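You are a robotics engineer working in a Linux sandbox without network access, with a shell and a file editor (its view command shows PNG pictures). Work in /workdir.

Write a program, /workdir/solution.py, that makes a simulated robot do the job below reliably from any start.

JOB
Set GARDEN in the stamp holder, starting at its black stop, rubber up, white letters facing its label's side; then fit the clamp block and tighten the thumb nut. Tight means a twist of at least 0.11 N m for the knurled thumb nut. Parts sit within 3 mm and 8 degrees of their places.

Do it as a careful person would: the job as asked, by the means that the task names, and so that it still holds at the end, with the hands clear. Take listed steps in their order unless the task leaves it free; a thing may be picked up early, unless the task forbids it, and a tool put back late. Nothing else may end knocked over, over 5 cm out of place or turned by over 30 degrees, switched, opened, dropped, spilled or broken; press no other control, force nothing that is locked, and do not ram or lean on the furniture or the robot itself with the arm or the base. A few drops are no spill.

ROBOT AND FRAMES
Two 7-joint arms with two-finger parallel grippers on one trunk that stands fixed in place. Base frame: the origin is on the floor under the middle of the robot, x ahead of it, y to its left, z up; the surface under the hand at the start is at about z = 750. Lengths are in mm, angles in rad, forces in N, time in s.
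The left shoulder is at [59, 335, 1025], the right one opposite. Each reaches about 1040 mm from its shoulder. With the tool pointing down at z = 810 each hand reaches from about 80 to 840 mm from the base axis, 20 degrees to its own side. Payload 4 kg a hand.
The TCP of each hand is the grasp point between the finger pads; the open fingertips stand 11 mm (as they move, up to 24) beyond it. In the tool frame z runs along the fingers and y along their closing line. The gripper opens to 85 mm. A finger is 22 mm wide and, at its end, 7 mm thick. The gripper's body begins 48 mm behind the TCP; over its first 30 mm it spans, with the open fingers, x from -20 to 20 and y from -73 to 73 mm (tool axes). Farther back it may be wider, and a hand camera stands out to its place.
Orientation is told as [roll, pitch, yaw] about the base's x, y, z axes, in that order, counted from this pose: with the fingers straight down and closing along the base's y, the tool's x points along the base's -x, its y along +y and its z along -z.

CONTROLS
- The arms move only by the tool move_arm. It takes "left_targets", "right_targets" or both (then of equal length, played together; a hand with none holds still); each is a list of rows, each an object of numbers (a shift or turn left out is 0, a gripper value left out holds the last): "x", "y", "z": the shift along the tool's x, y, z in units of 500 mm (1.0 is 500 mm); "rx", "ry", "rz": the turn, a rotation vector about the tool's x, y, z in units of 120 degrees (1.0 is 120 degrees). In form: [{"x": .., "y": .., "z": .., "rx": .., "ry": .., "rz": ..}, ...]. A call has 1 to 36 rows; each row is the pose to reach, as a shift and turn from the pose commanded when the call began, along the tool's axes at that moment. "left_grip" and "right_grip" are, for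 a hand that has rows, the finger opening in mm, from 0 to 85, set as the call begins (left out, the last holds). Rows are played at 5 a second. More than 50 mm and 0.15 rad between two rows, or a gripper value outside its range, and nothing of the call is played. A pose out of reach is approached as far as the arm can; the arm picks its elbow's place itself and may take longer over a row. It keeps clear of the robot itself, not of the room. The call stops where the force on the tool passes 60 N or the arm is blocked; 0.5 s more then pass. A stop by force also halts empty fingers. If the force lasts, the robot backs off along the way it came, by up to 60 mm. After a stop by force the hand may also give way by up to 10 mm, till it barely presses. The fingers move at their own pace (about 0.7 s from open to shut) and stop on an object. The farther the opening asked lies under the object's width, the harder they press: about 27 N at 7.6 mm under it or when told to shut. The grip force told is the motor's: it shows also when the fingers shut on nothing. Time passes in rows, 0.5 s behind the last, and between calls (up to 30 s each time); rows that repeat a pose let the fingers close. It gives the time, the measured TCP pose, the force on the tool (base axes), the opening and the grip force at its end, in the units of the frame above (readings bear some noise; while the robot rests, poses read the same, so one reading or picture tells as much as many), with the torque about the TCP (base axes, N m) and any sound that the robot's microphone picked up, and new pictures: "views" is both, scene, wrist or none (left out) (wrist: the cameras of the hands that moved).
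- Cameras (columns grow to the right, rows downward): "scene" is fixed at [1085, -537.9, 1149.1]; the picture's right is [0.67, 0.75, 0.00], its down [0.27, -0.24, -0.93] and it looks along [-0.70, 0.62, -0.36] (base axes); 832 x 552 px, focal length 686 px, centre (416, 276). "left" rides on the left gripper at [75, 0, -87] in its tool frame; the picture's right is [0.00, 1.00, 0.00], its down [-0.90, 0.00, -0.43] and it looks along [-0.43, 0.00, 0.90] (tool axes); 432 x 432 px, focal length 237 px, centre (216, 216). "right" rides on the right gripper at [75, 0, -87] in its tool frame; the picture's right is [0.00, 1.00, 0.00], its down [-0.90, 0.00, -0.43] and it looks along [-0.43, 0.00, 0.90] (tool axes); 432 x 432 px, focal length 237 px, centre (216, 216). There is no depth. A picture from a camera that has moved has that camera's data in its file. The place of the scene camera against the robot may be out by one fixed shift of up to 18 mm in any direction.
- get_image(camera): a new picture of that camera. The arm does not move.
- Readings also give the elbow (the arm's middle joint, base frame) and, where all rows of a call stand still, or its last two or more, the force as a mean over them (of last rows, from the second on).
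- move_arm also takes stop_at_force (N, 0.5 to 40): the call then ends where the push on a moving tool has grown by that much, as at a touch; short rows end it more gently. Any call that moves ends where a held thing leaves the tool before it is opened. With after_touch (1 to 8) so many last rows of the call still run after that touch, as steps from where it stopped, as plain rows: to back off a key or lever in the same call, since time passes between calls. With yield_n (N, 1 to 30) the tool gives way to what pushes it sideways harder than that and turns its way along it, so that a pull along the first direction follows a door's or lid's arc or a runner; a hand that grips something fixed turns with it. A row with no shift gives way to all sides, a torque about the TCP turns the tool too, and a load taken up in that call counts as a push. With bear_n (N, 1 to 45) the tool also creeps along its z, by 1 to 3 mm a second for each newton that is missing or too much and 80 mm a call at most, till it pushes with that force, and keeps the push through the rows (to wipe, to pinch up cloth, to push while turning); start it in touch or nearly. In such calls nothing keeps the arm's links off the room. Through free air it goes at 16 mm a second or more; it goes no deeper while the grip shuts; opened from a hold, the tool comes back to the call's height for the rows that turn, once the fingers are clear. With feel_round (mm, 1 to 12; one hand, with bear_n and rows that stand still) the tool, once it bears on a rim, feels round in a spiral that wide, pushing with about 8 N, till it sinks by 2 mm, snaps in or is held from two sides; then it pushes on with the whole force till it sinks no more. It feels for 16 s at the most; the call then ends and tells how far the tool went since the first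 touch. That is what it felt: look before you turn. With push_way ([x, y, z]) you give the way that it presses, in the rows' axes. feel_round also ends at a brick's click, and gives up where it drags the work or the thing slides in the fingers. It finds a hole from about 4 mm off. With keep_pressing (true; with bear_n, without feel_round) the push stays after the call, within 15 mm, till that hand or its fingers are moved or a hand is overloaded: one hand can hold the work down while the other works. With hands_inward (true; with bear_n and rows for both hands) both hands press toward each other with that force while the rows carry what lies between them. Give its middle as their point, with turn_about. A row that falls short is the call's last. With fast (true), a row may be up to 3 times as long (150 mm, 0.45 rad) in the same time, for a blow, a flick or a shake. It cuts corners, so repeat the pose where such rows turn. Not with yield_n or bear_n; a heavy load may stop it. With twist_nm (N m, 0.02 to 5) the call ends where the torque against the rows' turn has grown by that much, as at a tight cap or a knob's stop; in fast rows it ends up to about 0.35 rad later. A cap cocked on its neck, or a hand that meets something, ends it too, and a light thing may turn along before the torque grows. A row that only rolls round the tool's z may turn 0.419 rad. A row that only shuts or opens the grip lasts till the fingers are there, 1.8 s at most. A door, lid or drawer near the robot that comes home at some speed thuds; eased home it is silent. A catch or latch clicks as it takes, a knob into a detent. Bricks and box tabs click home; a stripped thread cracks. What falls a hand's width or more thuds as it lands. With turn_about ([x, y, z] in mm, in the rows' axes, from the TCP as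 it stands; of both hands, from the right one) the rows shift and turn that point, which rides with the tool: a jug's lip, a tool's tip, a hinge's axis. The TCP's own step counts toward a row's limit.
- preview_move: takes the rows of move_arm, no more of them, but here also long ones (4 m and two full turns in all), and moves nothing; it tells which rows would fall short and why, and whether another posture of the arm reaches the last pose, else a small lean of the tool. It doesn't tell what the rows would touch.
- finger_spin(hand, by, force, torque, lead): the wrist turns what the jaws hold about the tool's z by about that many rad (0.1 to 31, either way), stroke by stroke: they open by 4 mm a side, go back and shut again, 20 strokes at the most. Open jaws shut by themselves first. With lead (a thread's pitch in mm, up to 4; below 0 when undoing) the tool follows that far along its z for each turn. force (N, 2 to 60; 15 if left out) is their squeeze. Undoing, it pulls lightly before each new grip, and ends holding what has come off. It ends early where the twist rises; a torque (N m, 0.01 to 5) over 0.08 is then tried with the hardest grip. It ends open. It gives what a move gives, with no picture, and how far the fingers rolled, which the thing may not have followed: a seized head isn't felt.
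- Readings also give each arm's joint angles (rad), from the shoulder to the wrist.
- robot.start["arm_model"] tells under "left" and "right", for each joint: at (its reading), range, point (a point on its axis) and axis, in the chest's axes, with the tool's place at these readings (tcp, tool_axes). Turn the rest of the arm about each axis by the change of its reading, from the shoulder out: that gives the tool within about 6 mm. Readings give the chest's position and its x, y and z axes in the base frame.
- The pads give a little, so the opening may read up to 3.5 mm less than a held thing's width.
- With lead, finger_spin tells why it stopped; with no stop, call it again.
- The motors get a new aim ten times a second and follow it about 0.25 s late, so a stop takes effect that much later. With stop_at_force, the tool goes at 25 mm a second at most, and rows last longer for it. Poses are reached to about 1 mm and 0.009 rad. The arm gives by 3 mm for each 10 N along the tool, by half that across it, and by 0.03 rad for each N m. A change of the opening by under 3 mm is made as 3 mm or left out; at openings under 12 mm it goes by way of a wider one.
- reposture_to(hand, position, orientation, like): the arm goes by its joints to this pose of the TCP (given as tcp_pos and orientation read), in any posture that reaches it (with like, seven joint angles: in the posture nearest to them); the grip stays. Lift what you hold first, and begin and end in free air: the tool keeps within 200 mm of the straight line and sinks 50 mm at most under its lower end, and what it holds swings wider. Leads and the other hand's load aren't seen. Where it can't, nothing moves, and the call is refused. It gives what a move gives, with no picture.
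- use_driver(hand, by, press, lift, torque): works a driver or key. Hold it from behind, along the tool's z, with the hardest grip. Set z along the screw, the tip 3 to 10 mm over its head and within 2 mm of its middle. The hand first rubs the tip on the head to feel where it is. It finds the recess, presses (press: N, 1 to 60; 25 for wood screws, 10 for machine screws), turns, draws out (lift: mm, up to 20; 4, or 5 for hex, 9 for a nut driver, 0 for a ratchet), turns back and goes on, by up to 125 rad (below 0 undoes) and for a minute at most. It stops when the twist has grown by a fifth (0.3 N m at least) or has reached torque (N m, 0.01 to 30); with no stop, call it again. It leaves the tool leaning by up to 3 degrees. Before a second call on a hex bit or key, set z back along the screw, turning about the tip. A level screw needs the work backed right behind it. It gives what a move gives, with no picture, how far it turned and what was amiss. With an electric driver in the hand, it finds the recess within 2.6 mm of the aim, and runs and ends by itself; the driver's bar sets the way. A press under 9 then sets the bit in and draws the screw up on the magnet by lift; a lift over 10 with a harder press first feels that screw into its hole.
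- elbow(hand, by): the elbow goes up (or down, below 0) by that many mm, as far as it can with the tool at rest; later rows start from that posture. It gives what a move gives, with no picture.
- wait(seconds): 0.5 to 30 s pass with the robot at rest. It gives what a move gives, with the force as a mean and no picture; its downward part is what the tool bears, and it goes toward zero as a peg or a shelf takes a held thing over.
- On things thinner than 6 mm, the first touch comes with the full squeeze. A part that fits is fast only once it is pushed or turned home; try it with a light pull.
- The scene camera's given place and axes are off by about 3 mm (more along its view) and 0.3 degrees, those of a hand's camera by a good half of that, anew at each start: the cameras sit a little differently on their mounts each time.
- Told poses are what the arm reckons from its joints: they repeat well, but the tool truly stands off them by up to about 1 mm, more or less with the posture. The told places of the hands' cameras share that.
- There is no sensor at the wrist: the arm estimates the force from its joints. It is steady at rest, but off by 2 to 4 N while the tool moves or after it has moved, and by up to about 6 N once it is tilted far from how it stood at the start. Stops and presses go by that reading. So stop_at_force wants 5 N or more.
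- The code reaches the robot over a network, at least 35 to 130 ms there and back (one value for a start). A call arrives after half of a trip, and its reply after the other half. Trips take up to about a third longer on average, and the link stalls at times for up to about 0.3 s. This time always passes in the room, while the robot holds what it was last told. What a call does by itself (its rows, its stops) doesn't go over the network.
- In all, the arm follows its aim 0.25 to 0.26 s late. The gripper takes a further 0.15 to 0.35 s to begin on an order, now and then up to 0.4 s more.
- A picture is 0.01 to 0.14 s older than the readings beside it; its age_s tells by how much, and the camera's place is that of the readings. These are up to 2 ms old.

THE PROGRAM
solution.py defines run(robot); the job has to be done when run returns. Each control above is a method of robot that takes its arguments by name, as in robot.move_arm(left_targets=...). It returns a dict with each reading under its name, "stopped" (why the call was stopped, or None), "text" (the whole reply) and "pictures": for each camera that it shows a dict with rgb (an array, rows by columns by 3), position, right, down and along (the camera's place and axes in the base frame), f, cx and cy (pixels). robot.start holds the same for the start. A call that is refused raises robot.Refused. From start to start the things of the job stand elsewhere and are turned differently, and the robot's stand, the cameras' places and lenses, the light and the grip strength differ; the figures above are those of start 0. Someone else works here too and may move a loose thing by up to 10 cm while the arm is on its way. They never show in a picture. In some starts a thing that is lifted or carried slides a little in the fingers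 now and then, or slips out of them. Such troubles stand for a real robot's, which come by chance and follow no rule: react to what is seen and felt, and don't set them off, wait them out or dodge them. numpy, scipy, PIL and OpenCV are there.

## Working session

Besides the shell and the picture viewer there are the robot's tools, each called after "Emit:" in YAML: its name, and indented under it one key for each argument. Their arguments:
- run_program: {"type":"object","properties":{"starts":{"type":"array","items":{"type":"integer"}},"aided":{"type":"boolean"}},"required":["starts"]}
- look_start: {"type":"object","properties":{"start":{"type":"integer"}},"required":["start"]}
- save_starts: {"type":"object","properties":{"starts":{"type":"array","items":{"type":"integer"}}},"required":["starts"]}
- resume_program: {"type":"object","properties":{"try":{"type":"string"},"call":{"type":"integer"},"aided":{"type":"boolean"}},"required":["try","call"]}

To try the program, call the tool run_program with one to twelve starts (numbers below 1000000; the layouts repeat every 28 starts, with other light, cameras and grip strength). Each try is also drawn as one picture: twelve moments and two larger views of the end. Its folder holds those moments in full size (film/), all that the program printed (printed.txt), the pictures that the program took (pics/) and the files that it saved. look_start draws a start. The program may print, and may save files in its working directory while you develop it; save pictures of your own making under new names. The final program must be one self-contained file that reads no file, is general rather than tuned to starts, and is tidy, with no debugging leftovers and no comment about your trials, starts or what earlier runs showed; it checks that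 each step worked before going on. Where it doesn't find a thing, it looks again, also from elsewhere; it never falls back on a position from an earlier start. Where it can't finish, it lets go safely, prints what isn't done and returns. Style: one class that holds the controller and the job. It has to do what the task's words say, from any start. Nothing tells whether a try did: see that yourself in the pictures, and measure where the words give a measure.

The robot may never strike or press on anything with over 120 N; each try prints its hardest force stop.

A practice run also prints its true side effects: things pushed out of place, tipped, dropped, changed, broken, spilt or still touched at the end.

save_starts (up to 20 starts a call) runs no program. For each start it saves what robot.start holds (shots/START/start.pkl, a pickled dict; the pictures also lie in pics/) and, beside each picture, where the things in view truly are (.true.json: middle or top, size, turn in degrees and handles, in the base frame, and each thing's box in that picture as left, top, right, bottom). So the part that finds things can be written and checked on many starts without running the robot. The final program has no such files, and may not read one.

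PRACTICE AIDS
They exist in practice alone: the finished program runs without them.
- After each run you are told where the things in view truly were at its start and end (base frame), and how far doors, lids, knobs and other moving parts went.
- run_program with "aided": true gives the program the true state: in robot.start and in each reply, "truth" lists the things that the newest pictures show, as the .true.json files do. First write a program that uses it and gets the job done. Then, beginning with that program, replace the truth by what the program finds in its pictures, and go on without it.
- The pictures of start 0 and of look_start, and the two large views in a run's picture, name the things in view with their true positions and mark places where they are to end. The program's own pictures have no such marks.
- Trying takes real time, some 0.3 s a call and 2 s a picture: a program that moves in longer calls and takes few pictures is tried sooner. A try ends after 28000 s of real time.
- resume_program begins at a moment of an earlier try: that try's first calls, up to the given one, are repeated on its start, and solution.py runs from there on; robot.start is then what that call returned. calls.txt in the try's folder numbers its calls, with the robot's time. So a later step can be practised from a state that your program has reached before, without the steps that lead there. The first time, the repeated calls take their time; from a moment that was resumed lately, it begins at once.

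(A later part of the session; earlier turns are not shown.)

```bash
cd /workdir; sed -n 1,380p src/f_job.py
```

```text
# ---------------------------------------------------------------------------------------- the job

COUNTS = {"holder": 1, "block": len(LETTERS), "clamp": 1, "nut": 1}
# The least presence by which a part counts as being where it should be: in general, and if it is held or set.
PRESENT, STILL_PRESENT = 0.34, 0.26
# Over its place, the height at which a part meets the holder and the one that it is lowered to,
# and by how much it may stop short of that without having caught on an edge.
ENTRY = {"block": (RAIL_Z - FLOOR_Z, 0.3, 4.8), "clamp": (STUD_Z - FLOOR_Z, 0.0, 4.8), "nut": (9.0, 2.0, 5.6)}
# A block goes in this far from its place and is slid a little farther; the last one closes up the row.
SLIDE, OVERRUN, LAST_OVERRUN = 6.0, 0.9, 2.4
# The thread's pitch, the twist that the nut has to withstand and that of the last pull, in N m.
PITCH, TIGHT, LAST_PULL = 1.0, 0.15, 0.25
MOST_STEPS, MOST_TROUBLES = 120, 14


class Trouble(Exception):
    """A step did not go as planned."""


class StampSetter:
    """Drives the robot, keeps track of the parts and does the job."""

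    def __init__(self, robot):
        self.robot, self.reading = robot, robot.start
        chest = pose_of(robot.start["chest position"], np.transpose(robot.start["chest axes"]))
        self.arms = {hand: arm_geometry(robot.start["arm_model"][hand], chest) for hand in HANDS}
        self.mounts = {hand: np.eye(4) for hand in HANDS}
        self.board, self.held = find_board([self.view(camera) for camera in robot.start["pictures"]]), None
        self.parts, self.doubted, self.parked = [], [], set()
        self.surveys, self.checked, self.tight = 0, False, False

    # The arms.

    def tool(self, hand):
        axes = Rotation.from_euler("xyz", self.reading[hand + "_orientation"]).as_matrix()
        return pose_of(self.reading[hand + "_tcp_pos"], axes @ DOWN)

    def width(self, hand):
        return self.reading[hand + "_width"]

    def outline(self, hand):
        """The corners of a gripper and of what it holds, in the tool frame."""
        if not self.held or self.held.hand != hand:
            return OUTLINE
        return np.r_[OUTLINE, apply(self.held.pose, corners([solid(self.held.part.kind)])[0])]

    def play(self, hand, poses, grip=None, **options):
        """Moves a tool through poses; returns whether it got to the last one without a stop."""
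        if grip is not None:
            options[hand + "_grip"] = float(grip)
        for some in np.array_split(poses, len(poses) // 21 + 1):
            back = inverse(self.tool(hand))
            rows = [untwist(back @ pose) / np.repeat([500, np.radians(120)], 3) for pose in some]
            options[hand + "_targets"] = [dict(zip(("x", "y", "z", "rx", "ry", "rz"), row.tolist())) for row in rows]
            self.reading = self.robot.move_arm(**options)
            error = untwist(inverse(some[-1]) @ self.tool(hand))
            if self.reading["stopped"] or np.linalg.norm(error[:3]) > 5 or np.linalg.norm(error[3:]) > 0.04:
                return False
        return True

    def grip(self, hand, opening):
        self.play(hand, self.tool(hand)[None], opening)

    def feel(self, hand, *goals, force=7):
        """Moves slowly through the goals till a touch, and eases off; returns how far the last is off."""
        starts = (self.tool(hand), *goals)
        self.play(hand, np.concatenate([between(a, b, step=5) for a, b in zip(starts, goals)]), stop_at_force=force)
        self.check_hold()
        lack = (self.tool(hand) - goals[-1])[:3, 3]
        if np.linalg.norm(lack) > 1.8 and not self.reading["stopped"]:
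            self.play(hand, shifted(self.tool(hand), lack)[None])
        return np.linalg.norm(lack)

    def rise(self, hand, way=Z, height=SAFE_Z):
        tool = self.tool(hand)
        goal = raised(tool, self.outline(hand), way, height)
        if goal[2, 3] > tool[2, 3] + 2:
            self.play(hand, between(tool, goal, step=14))
            self.check_hold()

    def travel(self, hand, goal, grip=None, height=SAFE_Z):
        """Brings a tool over a pose, or to it if that is high enough, by a way above all parts."""
        arm, outline = self.arms[hand], self.outline(hand)
        self.parked.discard(hand)
        self.rise(hand, Z, height)
        for _ in range(3):
            roll = posture(arm, goal).roll - arm.roll_sign * self.reading[hand + "_joint angles"][6]
            there = self.play(hand, raised(between(self.tool(hand), goal, roll), outline, Z, height), grip)
            self.check_hold()
            if there:
                return
        arm.shunned.append(goal)
        raise Trouble(f"the {hand} hand does not get where it should")

    def park(self, hand):
        if hand not in self.parked:
            side = 1 if hand == "left" else -1
            self.travel(hand, pose_of((360, side * 540, 1000), turn(Z, side * 2.4) @ DOWN))
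            self.parked.add(hand)

    def make_way(self, hand):
        self.park(HANDS[hand == "left"])

    def let_go(self, hand):
        """Opens the fingers if they grip, and draws them back along their own line."""
        if self.reading[hand + "_grip_force"] > 3:
            self.grip(hand, min(self.width(hand) + GAP, OPEN))
        self.rise(hand, -self.tool(hand)[:3, 2])

    # Looking.

    def view(self, camera):
        """The view that a camera gave with the last reading."""
        grippers = [(self.tool(hand), gripper_boxes(self.width(hand))[:9 if hand == camera else None])
                    for hand in HANDS]
        return view_of(self.reading["pictures"][camera], camera, self.mounts.get(camera, np.eye(4)), grippers)

    def picture(self, hand):
        self.play(hand, self.tool(hand)[None], views="wrist")
        return self.view(hand)

    def look(self, point, towards, distance=200):
        """A view of a point from above, with the camera facing a given way as nearly as it can."""
        choices = [(cost + 0.4 * (hand in self.parked), hand, tool)
                   for hand, tools, costs in viewpoints(point, np.arctan2(towards[1], towards[0]), distance)
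                   for tool, cost in zip(tools, costs + reach_costs(self.arms[hand], tools))]
        _, hand, tool = min(choices, key=lambda choice: choice[0])
        self.make_way(hand)
        self.travel(hand, tool, OPEN)
        return self.picture(hand)

    def survey(self):
        """Finds all parts; each further round of pictures is taken from other places."""
        views = []
        for _ in range(3):
            board, across = self.board.pose, (80, 130, 40)[self.surveys % 3]
            places = grid(np.linspace(-290, 290, 5) if across == 80 else np.linspace(-350, 350, 6), (-across, across))
            points = apply(board, np.insert(places, 2, 16, 1))
            for k in np.argsort(-points[:, 1]):
                inward = -np.sign(places[k, 1]) * board[:3, 1]
                views.append(self.look(points[k], turn(Z, 0.7 * (self.surveys % 3) * (-1) ** k) @ inward))
            self.surveys += 1
            self.locate(views)
            if len(self.parts) == sum(COUNTS.values()):
                return
        if any(self.named(name) is None for name in ["holder", *ORDER]):
            raise Trouble("not all parts are to be seen")

    def locate(self, views):
        """Brings the list of parts up to date: those known compete with what a search turns up."""
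        if not self.parts:
            self.board = find_board(views, self.board.pose)
            adjust([self.board], [prior_of(self.board, RESTING)], views, (), (8, 6, 4, 3, 2, 1.5), self.mounts)
        board, known, holder = self.board.pose, self.parts, self.named("holder")
        places = apply(board, np.insert(grid(np.arange(-420, 420, 3.5), np.arange(-240, 240, 3.5)), 2, 0, 1))[:, :2]
        found = []
        for kind, count in COUNTS.items():
            former = [part for part in known if part.kind == kind]
            for part in former:
                self.refit(part, *views)
            model = self.assembly()[0] if kind == "holder" else MODELS[kind]
            for part in sorted(search(kind, model, board, views, places, found, count + 4) + former,
                               key=lambda part: -self.belief(part, former)):
                full = sum(other.kind == kind for other in found) == count
                if not full and self.belief(part, former) > 0.2 and not any(overlap(part, other) for other in found):
                    found.append(part)
            if kind == "holder" and holder:
                self.shift(holder, (found or former)[0].pose)
                found = [holder]
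            if kind == "block" and not known:
                things = [self.board, *found]
                adjust(things, [prior_of(thing, RESTING) for thing in things], views, (), (4, 3, 2, 1.5), self.mounts)
        self.parts = found
        self.read(found, views)

    def belief(self, part, former):
        """How far to believe in a part, given where parts have been seen or missed before."""
        doubts = sum(kind == part.kind and np.linalg.norm(place - part.pose[:3, 3]) < 10
                     for kind, place in self.doubted)
        return credit(part, self.board.pose) + 0.05 * among(part, former) + 0.12 * part.trusted - 0.08 * doubts

    def read(self, parts, views):
        """Reads the letters on those of the parts that are blocks, and names all blocks anew."""
        for part in parts:
            if part.kind == "block":
                part.votes = 0.6 * part.votes + sum(read_block(part, view, self.parts) for view in views)
        blocks = [part for part in self.parts if part.kind == "block"]
        if blocks:
            name_blocks(blocks)

    def refit(self, part, *views):
        """Fits a part anew near where it should be; returns whether it is there."""
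        model, members = self.assembly() if part.kind == "holder" else (part.model, [])
        trial, play, axes = part_of(part.kind, part.pose, model), RESTING, np.eye(3)
        if self.is_placed(part):
            play, axes = ON_STUD if part.kind == "nut" else IN_CHANNEL, self.named("holder").pose[:3, :3]
        fit(trial, views, [other for other in self.parts if not among(other, [part, *members])], play, axes)
        if part.kind == "nut":
            trial.pose[:3, :3] = turn(swing(part.pose[:3, 2], trial.pose[:3, 2]), 1) @ part.pose[:3, :3]
        part.match, part.presence, part.shown = trial.match, trial.presence, trial.shown
        there = part.presence >= (STILL_PRESENT if part.trusted else PRESENT)
        if there:
            self.shift(part, trial.pose)
        return there

    def confirm(self, part, *views):
        if not self.refit(part, *views):
            self.doubted.append((part.kind, part.pose[:3, 3]))
            raise Trouble(f"the {part.name} is not where it was")

    def inspect(self, block):
        """Takes a closer look at a block from two opposite sides."""
        heading = turn(Z, 0.8 * block.looks) @ block.pose[:3, 1 if block.pose[2, 2] ** 2 > 0.5 else 2]
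        block.looks += 1
        views = [self.look(block.pose[:3, 3] - 45 * unit(way), way, 160) for way in (heading, -heading)]
        self.confirm(block, *views)
        self.read([block], views)

    def proofread(self):
        """Looks at the holder from its label's side, to check each part in it and each letter."""
        holder, parts = self.named("holder"), self.seated()
        views = [self.look(apply(holder.pose, np.array([x, -50, STUD_Z])), holder.pose[:3, 1], 160) for x in (-50, 30)]
        for part in (holder, *parts):
            self.confirm(part, *views)
        self.read(parts, views)
        self.checked = True

    # What is where.

    def named(self, name):
        return next((part for part in self.parts if part.name == name), None)

    def contents(self):
        """The parts that lie in or on the holder."""
        holder = self.named("holder")
        return [part for part in self.parts if holder and part is not holder
                and not (self.held and part is self.held.part) and within(holder, part.pose[:3, 3], 0)]

    def is_placed(self, part):
        """Whether a part is at its place in the holder; the nut may be anywhere along the stud."""
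        if not among(part, self.contents()) or part.name not in ORDER:
            return False
        error = inverse(self.named("holder").pose @ place_of(part.name)) @ part.pose
        if part.kind == "nut":
            return np.hypot(*error[:2, 3]) < 5 and -4 < error[2, 3] < 11 and (error[2, 2] > 0 or not part.sided)
        square = np.abs(error[:3, :3] - SYMMETRIES[part.kind][:, :3, :3]).max((1, 2)).min() < 0.14
        return square and (np.abs(error[:3, 3]) < (3, 2.2, 2.5)).all()

    def seated(self):
        """The parts that are at their places, from the stop up to the first that is not."""
        return list(itertools.takewhile(self.is_placed, map(self.named, ORDER)))

    def assembly(self):
        """The model of the holder with the blocks and the clamp that are set, and those parts."""
        members = [part for part in self.seated() if part.kind != "nut"]
        return joined([MODELS["holder"], *(part.model for part in members)],
                      [0 * Z, *(place_of(part.name)[:3, 3] for part in members)]), members

    def shift(self, part, pose):
        """Notes a part's new pose; what lies in the holder goes with it."""
        motion = pose @ inverse(part.pose)
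        for moved in (part, *(self.contents() if part.kind == "holder" else ())):
            moved.pose = motion @ moved.pose

    def relief(self, *left_out):
        return relief_of(self.board.pose, [part for part in self.parts if not among(part, left_out)])

    # Handling the parts.

    def check_hold(self):
        """Makes sure that the fingers still have what they took."""
        if self.held and not -4 < self.width(self.held.hand) - self.held.width < 2.5:
            raise Trouble(f"the {self.held.part.name} is not in the fingers")

    def carry_along(self):
        self.shift(self.held.part, self.tool(self.held.hand) @ self.held.pose)

    def take(self, part, move):
        """Looks at a part from just above, then closes the fingers on it."""
        hand, grasp = move.hand, inverse(part.pose) @ move.start @ move.grasp
        back = -(part.pose @ grasp)[:3, 2]
        self.make_way(hand)
        self.travel(hand, raised(part.pose @ grasp, OUTLINE, back), move.width + GAP)
        view = self.picture(hand)
        if among(part, self.contents()):
            self.confirm(self.named("holder"), view)
        self.confirm(part, view)
        tool = part.pose @ grasp
        if self.feel(hand, raised(tool, OUTLINE, back), tool, force=8) > 2.5:
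            self.arms[hand].shunned.append(tool)
            raise Trouble(f"the fingers met something on the way to the {part.name}")
        slack = (inverse(self.tool(hand)) @ tool)[:3, 3] * (1, 0, 1)
        self.grip(hand, 0)
        if not -4 < self.width(hand) - move.width < 2.5:
            raise Trouble(f"the fingers did not get the {part.name}")
        self.held = SimpleNamespace(hand=hand, part=part, width=move.width, origin=move.start,
                                    pose=shifted(inverse(move.grasp), slack))
        part.pose, part.trusted = part.pose @ grasp @ inverse(move.grasp), False

    def release(self):
        self.carry_along()
        hand, self.held = self.held.hand, None
        self.let_go(hand)

    def set_down(self, goal, height=SAFE_Z):
        """Carries the held part to a pose on the board and lets it go there."""
        held, part = self.held, self.held.part
        tool = goal @ inverse(held.pose)
        self.travel(held.hand, tool, height=height)
        if self.feel(held.hand, raised(tool, self.outline(held.hand), Z, height), shifted(tool, 0.2 * Z)) > 7:
            self.arms[held.hand].shunned.append(tool)
            raise Trouble(f"something is in the way of the {part.name}")
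        self.release()
        self.shift(part, pose_of((*part.pose[:2, 3], goal[2, 3]), level(part.kind, part.pose)))
        part.looks = 0

    def set_aside(self):
        """Sets the held part down on the nearest free spot."""
        held = self.held
        if held.part.kind == "holder":
            return self.set_down(held.origin)
        relief, grasp = self.relief(held.part), inverse(held.pose)
        rests = resting_poses(held.part.kind, relief)
        only = SimpleNamespace(poses=grasp[None], widths=np.array([held.width]))
        costs = grasp_costs(self.arms, relief, only, rests)[:, HANDS.index(held.hand), 0]
        way = inverse(self.tool(held.hand)) @ rests @ grasp
        costs += np.linalg.norm(way[:, :3, 3], axis=1) / 150 + (3 - np.trace(way[:, :3, :3], axis1=1, axis2=2)) / 8
        self.set_down(rests[costs.argmin()] if np.isfinite(costs).any() else held.origin)

    def sight_in(self):
        """Measures the holder and the held part in one picture."""
        held, view = self.held, self.picture(self.held.hand)
        tool, part = self.tool(held.hand), held.part
        self.check_hold()
        self.carry_along()
        self.confirm(self.named("holder"), view)
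        view.free[:] = 1
        fit(part, [view], self.parts, IN_FINGERS, tool[:3, :3])
        seen = inverse(tool) @ part.pose
        slip = np.linalg.norm((seen - held.pose)[:3, 3]), angle_between(seen[:3, 2], held.pose[:3, 2])
        held.pose = pose_of(seen[:3, 3], held.pose[:3, :3])
        if part.presence < STILL_PRESENT or slip[0] > 2.5 or slip[1] > 0.1:
            raise Trouble(f"the {part.name} has shifted in the fingers")

    def lower(self, hand, height, short):
        """Lowers a tool to a height, feeling round wherever the held part catches; returns what it lacks."""
        gap, searched = np.inf, False
        for _ in range(10):
            tool = self.tool(hand)
            before, gap = gap, self.feel(hand, shifted(tool, (height - tool[2, 3]) * Z))
            caught = gap > before - 1.5
            if gap < short or (caught and searched):
                break
            if caught:
                self.play(hand, np.array([self.tool(hand)] * 2), bear_n=6, feel_round=2.5)
            searched = caught
        return gap

    def insert(self, spin):
        """Puts the held part into its place: a block is slid towards the stop, the nut is started."""
        held, holder = self.held, self.named("holder")
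        hand, part = held.hand, held.part
        meeting, rest, short = ENTRY[part.kind]

        def part_at(z, x=SLIDE * (part.kind == "block")):
            return holder.pose @ place_of(part.name) @ pose_of((x, 0, z)) @ spin

        def tool_at(z):
            return part_at(z) @ inverse(held.pose)

        over = raised(tool_at(rest), self.outline(hand))
        aside = over @ pose_of(-(solid(part.kind)[1, 0] + 22) * X)
        self.travel(hand, aside if np.isfinite(strain(self.arms[hand], aside)) else over)
        self.sight_in()
        self.travel(hand, tool_at(rest))
        if self.feel(hand, tool_at(meeting + 4)) > 3:
            raise Trouble("something lies on the holder")
        self.sight_in()
```

```bash
cd /workdir; sed -n '381,$p' src/f_job.py
```

```text
        self.feel(hand, tool_at(meeting + 3.5))
        gap = self.lower(hand, tool_at(rest)[2, 3], short)
        drawn = (self.tool(hand) - tool_at(rest))[:3, 3] * (1, 1, 0)
        if part.kind != "block" and np.linalg.norm(drawn) > 2.5:
            self.shift(holder, shifted(holder.pose, drawn))
        if gap > short + 4 * (part.kind == "nut"):
            raise Trouble(f"the {part.name} does not go in")
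        if part.kind == "block":
            tool, along = self.tool(hand), holder.pose[:3, 0]
            way = (tool - tool_at(rest))[:3, 3] @ along + SLIDE + (LAST_OVERRUN if part.name == WORD[-1] else OVERRUN)
            self.feel(hand, shifted(tool, -way * along))
        elif part.kind == "nut" and gap < 2.6:
            # The thread takes the nut from one face only; from the other it slides down the stud.
            self.set_aside()
            part.pose, part.sided = part.pose @ TURNS[4], True
            return
        elif part.kind == "nut":
            self.play(hand, shifted(self.tool(hand), -Z)[None])
            self.spin(hand, 7, 0.05)
        self.release()
        part.pose, self.checked = part_at(5 * (part.kind == "nut"), 0), False
        view = self.picture(hand)
        self.confirm(holder, view)
        self.confirm(part, view)
        self.read([part], [view])
        part.trusted = self.is_placed(part)

    def spin(self, hand, angle, torque):
        """Turns the nut on; returns whether it withstood the torque."""
        self.reading = self.robot.finger_spin(hand=hand, by=angle, force=15, torque=torque, lead=PITCH)
        return "rose to the torque" in (self.reading["stopped"] or "")

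    # The steps of the job.

    def fetch(self, part):
        """Makes the next move that brings a part towards its place."""
        place = self.named("holder").pose @ place_of(part.name)
        goals = place @ upright_turns(part.kind)
        move = plan_move(self.arms, self.relief(part), part, goals, seating_costs(self.arms, part.kind, goals))
        if move is None:
            raise Trouble(f"there is no way to take hold of the {part.name}")
        self.take(part, move)
        if move.last:
            self.insert(inverse(place) @ move.end)
        else:
            self.set_down(move.end)

    def clear_away(self, part):
        """Moves a part from where it is in the way to a free spot on the board."""
        relief = self.relief(part)
        rests = resting_poses(part.kind, self.relief())
        costs = np.linalg.norm(rests[:, :3, 3] - part.pose[:3, 3], axis=1) / 300 + 1 - rests[:, 2, 2]
        move = plan_move(self.arms, relief, part, rests,
                         grasp_costs(self.arms, relief, GRASPS[part.kind], rests) + costs[:, None, None])
        if move is None:
            raise Trouble(f"there is no way to move the {part.name} aside")
        self.take(part, move)
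        self.set_down(move.end)

    def bring_holder(self):
        """Moves the holder to where both hands can work on it, if it is not there; returns whether it did."""
        holder = self.named("holder")
        relief = self.relief(holder, *self.contents())
        lasting = self.relief(holder, *map(self.named, ORDER))
        here = holder.pose[None]
        if np.isfinite(work_costs(self.arms, lasting, here, 22) + tightening_costs(self.arms, lasting, here, 22).min()):
            return False
        goals, costs = work_poses(self.arms, relief, lasting, holder)
        move = plan_move(self.arms, relief, holder, goals,
                         grasp_costs(self.arms, relief, GRASPS["holder"], goals) + costs[:, None, None])
        if move is None:
            return False
        self.take(holder, move)
        low = max(BOARD_Z, holder.pose[2, 3] - STUD_Z) + 9
        way = raised(between(self.tool(move.hand), move.end @ move.grasp, step=8), self.outline(move.hand), Z, low)
        points = np.r_[(*gripper_skin(move.width), apply(self.held.pose, skin([solid("holder")], 12)))]
        self.set_down(move.end, low if headroom(relief.wide, way, points).min() > 2 else SAFE_Z)
        self.confirm(holder, self.picture(move.hand))
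        return True

    def tighten(self):
        """One hand keeps the holder still while the other runs the nut down and tightens it."""
        holder, nut = self.named("holder"), self.named("nut")
        costs = tightening_costs(self.arms, self.relief(holder, *self.contents()), holder.pose[None], 16)[0]
        k, grasp = np.unravel_index(costs.argmin(), costs.shape)
        helper, turner = HANDS[k], HANDS[1 - k]
        self.take(holder, SimpleNamespace(hand=helper, start=holder.pose, grasp=STEADYING.poses[grasp],
                                          width=STEADYING.widths[grasp]))
        self.held = None
        tools = holder.pose @ TURNING @ upright_turns("nut")
        seat = inverse(holder.pose) @ tools[np.abs(posture(self.arms[turner], tools).roll).argmin()]
        self.travel(turner, holder.pose @ seat, SIZES["nut"][0] + GAP)
        view = self.picture(turner)
        self.confirm(holder, view)
        self.confirm(nut, view)
        tool = shifted(holder.pose @ seat, 1.5 * Z)
        if self.feel(turner, raised(tool, OUTLINE), tool) > 2.5:
            raise Trouble("the fingers do not get round the nut")
        stops = 0
        for _ in range(9):
            stops = stops + 1 if self.spin(turner, 1 if stops else 10, TIGHT) else 0
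            if stops == 2:
                self.spin(turner, 0.8, LAST_PULL)
                break
            now = self.tool(turner)
            self.feel(turner, pose_of(tool[:3, 3], turn(swing(now[:3, 2], -Z), 1) @ now[:3, :3]))
        # A nut that meets no stop is not on the thread, and has to be turned over.
        self.tight, self.checked, nut.sided = stops > 0, False, True
        nut.pose = holder.pose @ place_of("nut") @ TURNS[0 if self.tight else 4]
        self.let_go(turner)
        self.park(turner)
        self.let_go(helper)

    def step(self):
        """Does the next thing that the job needs."""
        seated = self.seated()
        if self.tight or (len(seated) == len(WORD) and not self.checked):
            return self.proofread()
        if self.bring_holder():
            return
        if self.is_placed(self.named("nut")):
            return self.tighten()
        part = self.named(ORDER[len(seated)])
        holder = self.named("holder")
        strays = [other for other in self.parts if not among(other, [holder, *seated, part])
                  and (within(holder, other.pose[:3, 3], 0) or (other.name in ORDER and in_lane(holder, other)))]
        if strays:
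            back = inverse(holder.pose)
            return self.clear_away(max(strays, key=lambda stray: (back @ stray.pose)[[0, 2], 3] @ (1, 4)))
        if part.kind == "block" and part.looks < 2 and min(part.sure_letter, part.sure_turn) < 1.5:
            return self.inspect(part)
        self.fetch(part)

    def free_hands(self):
        """Sets down what is held and lifts both hands clear of the work."""
        for _ in range(3):
            if self.held and self.width(self.held.hand) > 5:
                self.held.width = self.width(self.held.hand)
                with contextlib.suppress(Trouble, self.robot.Refused):
                    self.set_aside()
        self.held = None
        for hand in HANDS:
            self.let_go(hand)

    def report(self):
        left = [f"the {name} is not in its place" for name in ORDER if not self.is_placed(self.named(name))]
        left += ["the nut is not tight"] * (not self.tight) + ["the work is not checked"] * (not self.checked)
        print("Not done: " + "; ".join(left) + "." if left else f"{WORD} is set and clamped, and the nut is tight.")

    def work(self):
        lost, troubles = True, 0
        for _ in range(MOST_STEPS):
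            try:
                if lost:
                    self.survey()
                    lost = False
                self.step()
            except Exception as trouble:
                print(f"Looking again: {trouble}.")
                self.free_hands()
                lost, troubles = True, troubles + 1
            if (self.tight and self.checked) or troubles >= MOST_TROUBLES:
                break
        for hand in HANDS:
            with contextlib.suppress(Trouble):
                self.park(hand)
        self.report()


def run(robot):
    StampSetter(robot).work()
```

```bash
cd /workdir; cat src/b_models.py src/c_vision.py
```

```text
# --------------------------------------------------------------------------- models of the parts

# Pictures are balanced so that the board's mat has this RGB value. Each colour is then a middle
# and a spread of log(red / green) and log(green / blue).
MAT = np.array([78.0, 111.0, 86.0])
COLOURS = {"green": (-0.30, 0.22, 0.13, 0.15), "red": (0.66, 0.27, 0.20, 0.20),
           "wood": (0.20, 0.43, 0.11, 0.15), "brown": (0.36, 0.38, 0.11, 0.17),
           "brass": (0.25, 0.80, 0.16, 0.27), "grey": (0.02, 0.09, 0.12, 0.11)}
LAYERS = list(COLOURS) + ["dark", "bare"]
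BINS = 8


def box_edges(box, counts, bottom=True):
    """Samples along a box's edges: place, tangent and the normals of the two faces that meet."""
    box, rows = np.array(box, float), []
    for a, side_b, side_c in itertools.product(range(3), (0, 1), (0, 1)):
        b, c = (a + 1) % 3, (a + 2) % 3
        normals = np.eye(3)[[b, c]] * [[2 * side_b - 1], [2 * side_c - 1]]
        if bottom or normals[:, 2].min() >= 0:
            for share in 0.08 + 0.84 * (np.arange(counts[a]) + 0.5) / max(counts[a], 1):
                place = box[0] + share * (box[1] - box[0])
                place[b], place[c] = box[side_b, b], box[side_c, c]
                rows.append([place, np.eye(3)[a], *normals])
    return rows


def spokes(count):
    return turn(Z, np.arange(count) * 2 * np.pi / count)[:, :, 0]


def rim_edges(middle, radius, facing, count, hole=False):
    """Samples round the rim of a cylinder or a hole whose end faces up (1) or down (-1)."""
    return [[middle + radius * out, np.cross(Z, out), facing * Z, facing * Z if hole else out]
            for out in spokes(count)]


def outline_edges(middle, radius, heights, count=24):
    """Samples on a cylinder's side; they show only where it turns away from the eye."""
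    half = turn(Z, np.pi / count)
    return [[middle + radius * out + height * Z, Z, half @ out, half.T @ out]
            for out in spokes(count) for height in heights]


def patch(colour, normal, xs, ys, zs):
    """Samples of a face: place, normal and the layer of its colour."""
    return [np.r_[place, normal, LAYERS.index(colour)] for place in itertools.product(xs, ys, zs)]


def model_of(boxes, creases, paint, outlines=()):
    """A part's boxes and samples; these are shuffled, so that the first few stand for all."""
    shuffle = np.random.default_rng(0).permutation
    order, paint = shuffle(len(creases) + len(outlines)), shuffle(np.array(paint))
    edges = np.array([*creases, *outlines], float)[order]
    return SimpleNamespace(
        boxes=np.array(boxes, float), points=edges[:, 0], tangents=edges[:, 1], normals=edges[:, 2:],
        smooth=order >= len(creases), spots=paint[:, :3], facing=paint[:, 3:6],
        layers=paint[:, 6].astype(int))


def joined(models, places):
    """One model made of several, each shifted to its place."""
    boxes, creases, paint, outlines = [], [], [], []
    for model, place in zip(models, places):
        edges = np.concatenate([(model.points + place)[:, None], model.tangents[:, None], model.normals], 1)
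        boxes += list(model.boxes + place)
        creases += list(edges[~model.smooth])
        outlines += list(edges[model.smooth])
        paint += list(np.c_[model.spots + place, model.facing, model.layers])
    return model_of(boxes, creases, paint, outlines)


def solid(kind):
    return np.outer((-0.5, 0.5), SIZES[kind])


def block_model():
    x, _, z = solid("block")[1]
    paint = patch("red", Z, (-7, 7), (-7, 0, 7), [z]) + patch("wood", -Z, (-5, 5), (-5, 5), [-z])
    for side in (-1, 1):
        paint += patch("wood", side * X, [side * x], (-5, 5), (-12, -7))
        paint += patch("wood", side * Y, (-5, 5), [side * x], (-12, -7))
    edges = box_edges(solid("block"), (5, 5, 7))
    inset = (RUBBER[0] / 2 / x, RUBBER[0] / 2 / x, 1)
    brim = [[place * inset, *rest] for place, *rest in edges if place[2] == z]
    foot = [[place - RUBBER[1] * Z, along, one + two - Z, one + two - Z] for place, along, one, two in brim]
    core = solid("block") * inset
    return model_of([core], [edge for edge in edges if edge[0][2] < z] + foot, paint, brim)


def clamp_model():
    _, y, z = solid("clamp")[1]
    along = (-26, -17, -9, 9, 17, 26)
    edges, paint = box_edges(solid("clamp"), (10, 6, 3)), []
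    for side in (-1, 1):
        edges += rim_edges(side * z * Z, 3.5, side, 10, hole=True)
        paint += patch("grey", side * Z, along, (-5, 5), [side * z])
        paint += patch("dark", side * Z, (-1, 1), (-1, 1), [side * z])
        paint += patch("grey", side * Y, along, [side * y], [0])
    return model_of([solid("clamp")], edges, paint)


def nut_model():
    radius, _, z = solid("nut")[1]
    edges = []
    paint = [np.r_[radius * out, out, LAYERS.index("brass")] for out in spokes(12)]
    for side in (-1, 1):
        edges += rim_edges(side * z * Z, radius, side, 24) + rim_edges(side * z * Z, 3, side, 8, True)
        paint += patch("brass", side * Z, (-6, 6), (-5, 0, 5), [side * z])
        paint += patch("dark", side * Z, (-0.7, 0.7), [0], [side * z])
    core = solid("nut") * (0.7, 0.7, 1)
    return model_of([core], edges, paint, outline_edges(0 * Z, radius, (-3.5, 0, 3.5)))


def holder_model():
    x, y, z = solid("holder")[1]
    inner, outer = CHANNEL / 2, CHANNEL / 2 + RAIL
    base = [(-x, -y, -z), (x, y, FLOOR_Z)]
    rails = [[(STOP_X, low, FLOOR_Z), (96, low + RAIL, RAIL_Z)] for low in (-outer, inner)]
    stop = [(STOP_X - 7.7, -outer, FLOOR_Z), (STOP_X, outer, STOP_Z)]
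    stud = [(STUD_X - 2, -2, FLOOR_Z), (STUD_X + 2, 2, STUD_Z)]
    edges = box_edges(np.add(base, [Z, -0.45 * Z]), (12, 8, 0)) + box_edges(stop, (2, 8, 3), False)
    edges += box_edges(rails[0], (16, 0, 0), False) + box_edges(rails[1], (16, 0, 0), False)
    edges += rim_edges(STUD_X * X + STUD_Z * Z, 2.7, 1, 6)
    along = np.arange(-80, 90, 23)
    paint = patch("brown", Z, along, (-18, 0, 18), [FLOOR_Z])
    paint += patch("brass", Z, along[::2], (-inner - 2, inner + 2), [RAIL_Z])
    paint += patch("dark", Z, [STOP_X - 4], (-9, -3, 3, 9), [STOP_Z])
    return model_of([base, *rails, stop, stud], edges, paint,
                    outline_edges(STUD_X * X, 3, (11, 14, 17), 12))


def board_model():
    x, y, z = solid("board")[1]
    mat = [(4 - x, 4 - y, -z), (x - 4, y - 4, z)]
    along, across, paint = np.linspace(30 - x, x - 30, 8), (-80, 0, 80), []
    for colour, out in (("green", -30), ("green", -10), ("bare", 2), ("bare", 20)):
        paint += patch(colour, Z, along, (-y - out, y + out), [z])
        paint += patch(colour, Z, (-x - out, x + out), across, [z])
    return model_of([solid("board")], box_edges(mat, (24, 12, 0), False), paint)


MODELS = {"block": block_model(), "clamp": clamp_model(), "nut": nut_model(),
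          "holder": holder_model(), "board": board_model()}


def part_of(kind, pose, model=None):
    return SimpleNamespace(kind=kind, name=kind, model=model or MODELS[kind], pose=pose, votes=0.0, looks=0,
                           trusted=False, sided=False)


def among(part, parts):
    return any(part is other for other in parts)


# The letters of the set as they stand on the rubber, one character to a square mm.
LETTERS = "GARDENOST"
TYPEFACE = """
|     ...     |      .      |   .....     |             |   .......   |
|  .+#####+   |    .###     | .#######+.  |  ######+.   |  ########+  |
| .###+.+###  |    +###+    | +##++++###  | .###++###.  |  ###+++++.  |
| +#+    .+#  |    #####    | +#+     ##. | .##.   +##. |  ##.        |
|.##.         |   .##.##.   | +#+     ##. | .##     +#+ |  ##.        |
|.##          |   +#. +#+   | +##    .##. | .##     .## |  ###.....   |
|.##    .+++. |   ##. .##   | +########+  | .##     .## |  ########.  |
|.##    +#### |  .##..+##.  | +#######+   | .##     .## |  ##+.....   |
|.##.     +## |  +#######+  | +##   ##+   | .##     +#+ |  ##.        |
| ##+     .## | .###+++###  | +#+   .##.  | .##    .##. |  ##.        |
| .##+. ..##+ | +##     ##. | +#+    +#+  | .##+..+##+  |  ##+......  |
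|  .#######+  | +#.     +#+ | .#+     ##. | .#######+   |  #########. |
|    .+++..   | ..       .. |  .       .  |  .++....    |  .........  |
|   .         |    .++..    |    .+++.    |  ++++++++.  |
| .##+    .#. |  .######+   |  .#######.  | +#########  |
| .###.   .#+ | .##+...###  |  +##. .+##  |  ..+###..   |
| .###+   .#+ | ##+    .##+ |  ##+    ..  |     ##+     |
| .####.  .#+ |.##.     +## |  ###.       |     ##+     |
| .#+.##  .#+ |+##      .## |  .####+.    |     ##+     |
| .#+ +#+ .#+ |+##      .##.|   .+#####.  |     ##+     |
| .#+  ##.+#+ |+##      .## |      .+###. |     ##+     |
| .#+  .####+ |.##.     +## |        .##+ |     ##+     |
| .#+   +###+ | ##+     ##+ |  ++     ##+ |     ##+     |
| .#+   .###+ | .##+...###  |  ###...+##. |     ##+     |
| .#.    +##. |  .######+   |  .#######.  |     +#.     |
|  .      ..  |    ....     |    .+++.    |             |
"""
# The eight turns that leave a block's outline as it is.
TURNS = [pose_of(axes=turn(X, flip) @ turn(Z, spin)) for flip in (0, np.pi) for spin in np.arange(4) * np.pi / 2]


def standardised(rows):
    return unit(rows - rows.mean(-1, keepdims=True))


def block_faces():
    """The rubber and the label of a block: a grid of points, the normal and each letter's pattern."""
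    rows = [line.split("|")[1:-1] for line in TYPEFACE.strip().splitlines()]
    glyphs = [np.float32([[" .+#".index(mark) / 3 for mark in row] for row in glyph])
              for band in (rows[:13], rows[13:]) for glyph in zip(*band)]
    x, _, z = solid("block")[1]
    flat = grid(*[np.arange(-8.5, 8.6, 0.5)] * 2).reshape(35, 35, 2)
    faces = []
    for points, normal, scale, sign in ((np.insert(flat, 2, z, 2), Z, (1, 1), -1),
                                        (np.insert(flat + (0, 3.6), 1, -x, 2), -Y, (1.15, -1.15), 1)):
        inks = [cv2.GaussianBlur(sample(glyph, flat / scale + 6), (0, 0), 1.0) for glyph in glyphs]
        faces.append((points, normal, standardised(np.array([sign * ink[3:-3, 3:-3].ravel() for ink in inks]))))
    return faces


# -------------------------------------------------------------------------------------- pictures

def project(view, points):
    """The pixel and the depth of each point."""
    seen = apply(inverse(view.camera), points) @ view.lens.T
    return seen[..., :2] / np.maximum(seen[..., 2:], 1.0), seen[..., 2]


def sample(image, pixels):
    """The image's values at an array of pixels."""
    count = pixels.size // 2
    where = np.resize(pixels.astype(np.float32), (count // 64 + 1, 64, 2))
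    values = cv2.remap(image, where, None, cv2.INTER_LINEAR, borderMode=cv2.BORDER_CONSTANT)
    return values.reshape((-1,) + image.shape[2:])[:count].reshape(pixels.shape[:-1] + image.shape[2:])


def cover(view, pose, boxes):
    """The mask of the pixels that some boxes cover."""
    mask = np.zeros(view.rgb.shape[:2], np.uint8)
    for box in apply(pose, corners(boxes)):
        pixels, depth = project(view, box)
        if depth.min() > 1:
            cv2.fillConvexPoly(mask, cv2.convexHull(pixels.round().astype(np.int32)), 1)
    return mask


def edge_layers(logs):
    """For each direction, how plainly an edge runs that way at each pixel, from 0 to 1."""
    dx, dy = (cv2.Sobel(logs, -1, *order, scale=0.125) for order in ((1, 0), (0, 1)))
    even, odd = (cv2.GaussianBlur(part.sum(2), (0, 0), 0.8) for part in (dy * dy - dx * dx, -2 * dx * dy))
    layers = []
    for angle in np.arange(BINS) * 2 * np.pi / BINS:
        along = np.sqrt(np.maximum(even * np.cos(angle) + odd * np.sin(angle) - 0.3 * np.hypot(even, odd), 0))
        layers.append(np.clip((along - 0.012) / (along + 0.04), 0, 1).astype(np.float32))
    return layers


def view_of(picture, hand, mount, grippers):
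    """A picture with its camera and its layers of colours and edges; grippers are masked out."""
    axes = Rotation.from_matrix(np.transpose([picture[key] for key in ("right", "down", "along")]))
    view = SimpleNamespace(
        hand=hand, rgb=picture["rgb"].astype(np.float32),
        camera=pose_of(picture["position"], axes.as_matrix()) @ mount,
        lens=np.array([[picture["f"], 0, picture["cx"] - 0.5], [0, picture["f"], picture["cy"] - 0.5],
                       [0, 0, 1]]))
    hidden = sum((cover(view, tool, boxes) for tool, boxes in grippers), np.zeros(view.rgb.shape[:2]))
    view.free = cv2.erode(np.uint8(hidden == 0), np.ones((5, 5)), borderValue=0).astype(np.float32)
    red, green, blue = view.rgb.transpose(2, 0, 1)
    mat = view.rgb[(green > 1.2 * red) & (green > 1.1 * blue) & (green > 45)]
    if len(mat) > 2000:
        view.rgb *= np.float32(MAT / np.median(mat, 0))
    smooth = cv2.GaussianBlur(view.rgb, (0, 0), 0.7)
    logs = np.log(smooth + 12)
    a, b = logs[..., 0] - logs[..., 1], logs[..., 1] - logs[..., 2]
    colours = [np.minimum(1, 1.5 * np.exp(-0.5 * ((a - a0) / da) ** 2 - 0.5 * ((b - b0) / db) ** 2))
               for a0, b0, da, db in COLOURS.values()]
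    colours += [np.clip((115 - smooth.max(2)) / 45, 0, 1) * (1 - colours[0]), 1 - colours[0]]
    edges = edge_layers(logs)
    disc = cv2.getStructuringElement(cv2.MORPH_ELLIPSE, (5, 5))
    view.colours, view.sharp = np.float16(colours), np.float16(edges)
    view.wide = np.float16([cv2.blur(cv2.dilate(layer, disc), (3, 3)) for layer in edges])
    return view


def evidence(model, poses, views, sharp=False, masks=None):
    """For each pose, how well edges and colours match the views, and how much of it they show.

    Edges are summed by the way they run, so that long ones cannot make up for the others.
    """
    count = len(model.points)
    ways = np.where(np.abs(model.tangents).max(1) > 0.99, np.abs(model.tangents).argmax(1), 2)
    groups = np.eye(4, dtype=np.float32)[np.r_[ways, np.full(len(model.spots), 3)]]
    found, shown = np.zeros((2, len(poses), 4))
    points = np.r_[model.points, model.spots, model.points + model.tangents]
    points = np.c_[points, np.ones(len(points))].T.astype(np.float32)
    normals = np.r_[model.normals[:, 0], model.normals[:, 1], model.facing]
    offsets = (normals * np.r_[model.points, model.points, model.spots]).sum(1)
    for view, mask in zip(views, masks or itertools.repeat(True)):
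        height, width = view.free.shape
        pixels, depth = project(view, poses[:, :3, 3])
        margin = np.abs(model.boxes).max() * view.lens[0, 0] / np.maximum(depth, 1)
        near = np.flatnonzero((depth > 40) & (np.abs(pixels - view.lens[:2, 2]).max(1) < width / 2 + margin))
        for some in np.array_split(near, len(near) // 1500 + 1) if len(near) else ():
            seen = (view.lens @ inverse(view.camera)[:3] @ poses[some]).astype(np.float32) @ points
            u, v = (seen[:, k] / np.maximum(seen[:, 2], 1) for k in (0, 1))
            way = cv2.phase(u[:, -count:] - u[:, :count], v[:, -count:] - v[:, :count])
            cell = ((v[:, :-count] + 0.5).clip(0, height - 1).astype(np.int32) * width
                    + (u[:, :-count] + 0.5).clip(0, width - 1).astype(np.int32))
            eye = np.einsum("nji,nj->ni", poses[some, :3, :3], view.camera[:3, 3] - poses[some, :3, 3])
            faces = (eye @ normals.T - offsets) / np.linalg.norm(eye, axis=1)[:, None]
            one, two, front = np.split(faces, (count, 2 * count), axis=1)
            weight = np.c_[np.where(model.smooth, one * two < 0, np.maximum(one, two) > 0.12), front > 0.2]
            weight = (weight & mask) * view.free.take(cell) * np.float32(np.minimum(1, (230 / depth[some, None]) ** 2))
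            layers = (way * (BINS / np.pi) + 0.5).astype(np.int32) % BINS
            edges = (view.sharp if sharp else view.wide).take(layers * (height * width) + cell[:, :count])
            colours = view.colours.take(model.layers * (height * width) + cell[:, count:])
            found[some] += (np.c_[edges, colours] * weight) @ groups
            shown[some] += weight @ groups
    overall = found[:, :3].sum(1) / (shown[:, :3].sum(1) + 3)
    weakest = ((found[:, :3] + 3 * overall[:, None]) / (shown[:, :3] + 3)).min(1)
    return (overall + weakest) / 2, found[:, 3] / (shown[:, 3] + 1), shown[:, :3].sum(1)


# ---------------------------------------------------------------------------------- finding parts

def half_extent(kind, axes, direction):
    """How far a part with these axes reaches from its middle in a direction."""
    local = np.einsum("...ji,...j->...i", axes, direction) * solid(kind)[1]
    if kind == "nut":
        return np.hypot(local[..., 0], local[..., 1]) + np.abs(local[..., 2])
    return np.abs(local).sum(-1)


def past_edge(board, places):
    """How far places lie outside the board, and the way out over its nearest edge."""
    local = (places[..., :2] - board[:2, 3]) @ board[:2, :2]
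    over = np.abs(local) - BOARD_SIZE[:2] / 2
    out = np.sign(local) * (np.arange(2) == over.argmax(-1)[..., None])
    return over.max(-1), out @ board[:3, :2].T


def settle(kind, board, places, axes):
    """The poses of parts at rest: on the board, on the table, or tipped over the board's edge."""
    over, out = past_edge(board, places)
    reach = half_extent(kind, axes, out)
    tipped = (over > 0) & (over < reach)
    tilt = np.arcsin(np.where(tipped, np.minimum(BOARD_SIZE[2] / np.maximum(over + reach, 1), 0.5), 0))
    ground = np.where(over <= 0, BOARD_Z, np.where(tipped, BOARD_Z - over * np.sin(tilt), TABLE_Z))
    lean = Rotation.from_rotvec(np.cross(Z, out) * tilt[:, None]).as_matrix()
    return pose_of(np.c_[places, ground] + lean[:, :, 2] * half_extent(kind, axes, Z)[..., None], lean @ axes)


def level(kind, pose):
    """The part's axes, turned the shortest way till it stands on a face."""
    axes = pose[:3, :3]
    if kind == "nut" and abs(axes[2, 2]) < 0.7:
        lean = swing(axes[:, 2], axes[:, 2] * (1, 1, 0))
    else:
        up = np.abs(axes[2]).argmax()
        lean = swing(axes[:, up] * np.sign(axes[2, up]), Z)
    return Rotation.from_rotvec(lean).as_matrix() @ axes


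def in_sight(view, points, part, others):
    """Which points of a part are in the picture and not hidden by a gripper or another part."""
    pixels, depth = project(view, points)
    shown = (depth > 40) & (sample(view.free, pixels) > 0.99)
    for other in others:
        if other is not part and other.kind != "board" and shown.any():
            back = inverse(other.pose)
            shown &= ~crosses(apply(back, points), apply(back, view.camera[:3, 3]), other.model.boxes)
    return shown


def edge_matches(part, view, others, reach):
    """The part's edge samples that a view shows, the edges found near them, and their weights."""
    model, eye = part.model, apply(inverse(part.pose), view.camera[:3, 3])
    faces = np.einsum("nkj,nj->nk", model.normals, unit(eye - model.points))
    points = apply(part.pose, model.points)
    shown = np.where(model.smooth, faces.prod(1) < 0, faces.max(1) > 0.12)
    shown &= in_sight(view, points, part, others) & ~crosses(model.points, eye, model.boxes)
    if shown.sum() < 5:
        return None
    pixels = project(view, points[shown])[0]
    along = unit(project(view, points[shown] + model.tangents[shown] @ part.pose[:3, :3].T)[0] - pixels)
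    across = along[:, ::-1] * (1, -1)
    steps = np.arange(-reach - 1, reach + 1.01, 0.5)
    strip = (pixels[:, None, None] + steps[:, None, None] * across[:, None, None]
             + np.arange(-1.5, 2)[:, None] * along[:, None, None])
    profile = sample(view.rgb, strip).mean(2)
    change = profile[:, 2:] - profile[:, :-2]
    slope = np.abs(change @ (1, -1, 0)) if part.kind == "board" else np.linalg.norm(change, axis=2)
    before, middle, after, steps = slope[:, :-2], slope[:, 1:-1], slope[:, 2:], steps[2:-2]
    peaks = np.sqrt(middle) * ((middle > before) & (middle >= after)) * np.exp(-(steps / reach) ** 2)
    best = np.arange(len(peaks)), peaks.argmax(1)
    bend = np.minimum(before[best] - 2 * middle[best] + after[best], -1e-6)
    offset = steps[best[1]] + (0.25 * (before[best] - after[best]) / bend).clip(-0.5, 0.5)
    weight = (peaks[best] > 0) * np.clip((middle[best] - 3) / (6 + 0.08 * profile.mean((1, 2))), 0, 1)
    return points[shown], across, offset, weight


def prior_of(part, play, axes=np.eye(3)):
    """A part's present pose as a belief: play is in mm along the axes and round them at its rim."""
    return part.pose, axes, np.array(play) / np.repeat([1, np.linalg.norm(solid(part.kind)[1])], 3)


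def adjust(parts, priors, views, others=(), reaches=(2.5, 1.5, 1.5), mounts=None):
    """Moves parts till their edges lie on those in the views; with mounts, the cameras as well."""
    size = 6 * (len(parts) + len(views) + len(HANDS))
    slack = np.tile((0.4, 0.4, 0.4, 0.0015, 0.0015, 0.0015), len(views))
    slack = np.r_[slack, np.tile((2, 2, 2, 0.005, 0.005, 0.005), len(HANDS)) * (1 if mounts else 1e-3)]
    for reach in reaches:
        matrix, vector, blocks = np.zeros((size, size)), np.zeros(size), []
        for (i, part), (j, view) in itertools.product(enumerate(parts), enumerate(views)):
            matches = edge_matches(part, view, [*parts, *others], reach)
            if matches is None:
                continue
            points, across, offset, weight = matches
            seen = apply(inverse(view.camera), points)
            gain = np.c_[across, -(across * seen[:, :2]).sum(1) / seen[:, 2]] * view.lens[0, 0] / seen[:, 2:]
            pull = gain @ view.camera[:3, :3].T
            by_camera = -np.c_[gain, np.cross(seen, gain)]
            rows = np.c_[pull, np.cross(points - part.pose[:3, 3], pull), by_camera, by_camera]
            slots = np.array([i, len(parts) + j, len(parts) + len(views) + HANDS.index(view.hand)])
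            blocks.append(((6 * slots[:, None] + np.arange(6)).ravel(), rows, offset, weight))
        for i, (part, (rest, axes, spread)) in enumerate(zip(parts, priors)):
            error = np.r_[rest[:3, 3] - part.pose[:3, 3], untwist(rest @ inverse(part.pose))[3:]]
            rows = np.kron(np.eye(2), axes.T) / spread[:, None]
            matrix[6 * i:6 * i + 6, 6 * i:6 * i + 6] = rows.T @ rows
            vector[6 * i:6 * i + 6] = rows.T @ rows @ error
        cameras = np.arange(6 * len(parts), size)
        matrix[cameras, cameras] = slack ** -2
        if mounts:
            vector[-12:] = -np.concatenate([untwist(mounts[hand]) for hand in HANDS]) * slack[-12:] ** -2
        step = np.zeros(size)
        for scale in (0.6 * reach, 0.3 * reach, 0.25 * reach):
            full_matrix, full_vector = matrix.copy(), vector.copy()
            for slots, rows, offset, weight in blocks:
                trust = weight / (1 + ((offset - rows @ step[slots]) / scale) ** 2) / 0.6 ** 2
                full_matrix[np.ix_(slots, slots)] += rows.T @ (rows * trust[:, None])
                full_vector[slots] += rows.T @ (offset * trust)
            step = np.linalg.solve(full_matrix, full_vector)
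        step = step.reshape(-1, 6)
        for part, six in zip(parts, step):
            part.pose = pose_of(part.pose[:3, 3] + six[:3], twist(six)[:3, :3] @ part.pose[:3, :3])
        for hand, six in zip(HANDS, step[-2:]) if mounts else ():
            mounts[hand] = mounts[hand] @ twist(six)
            for view in views:
                if view.hand == hand:
                    view.camera = view.camera @ twist(six)
```

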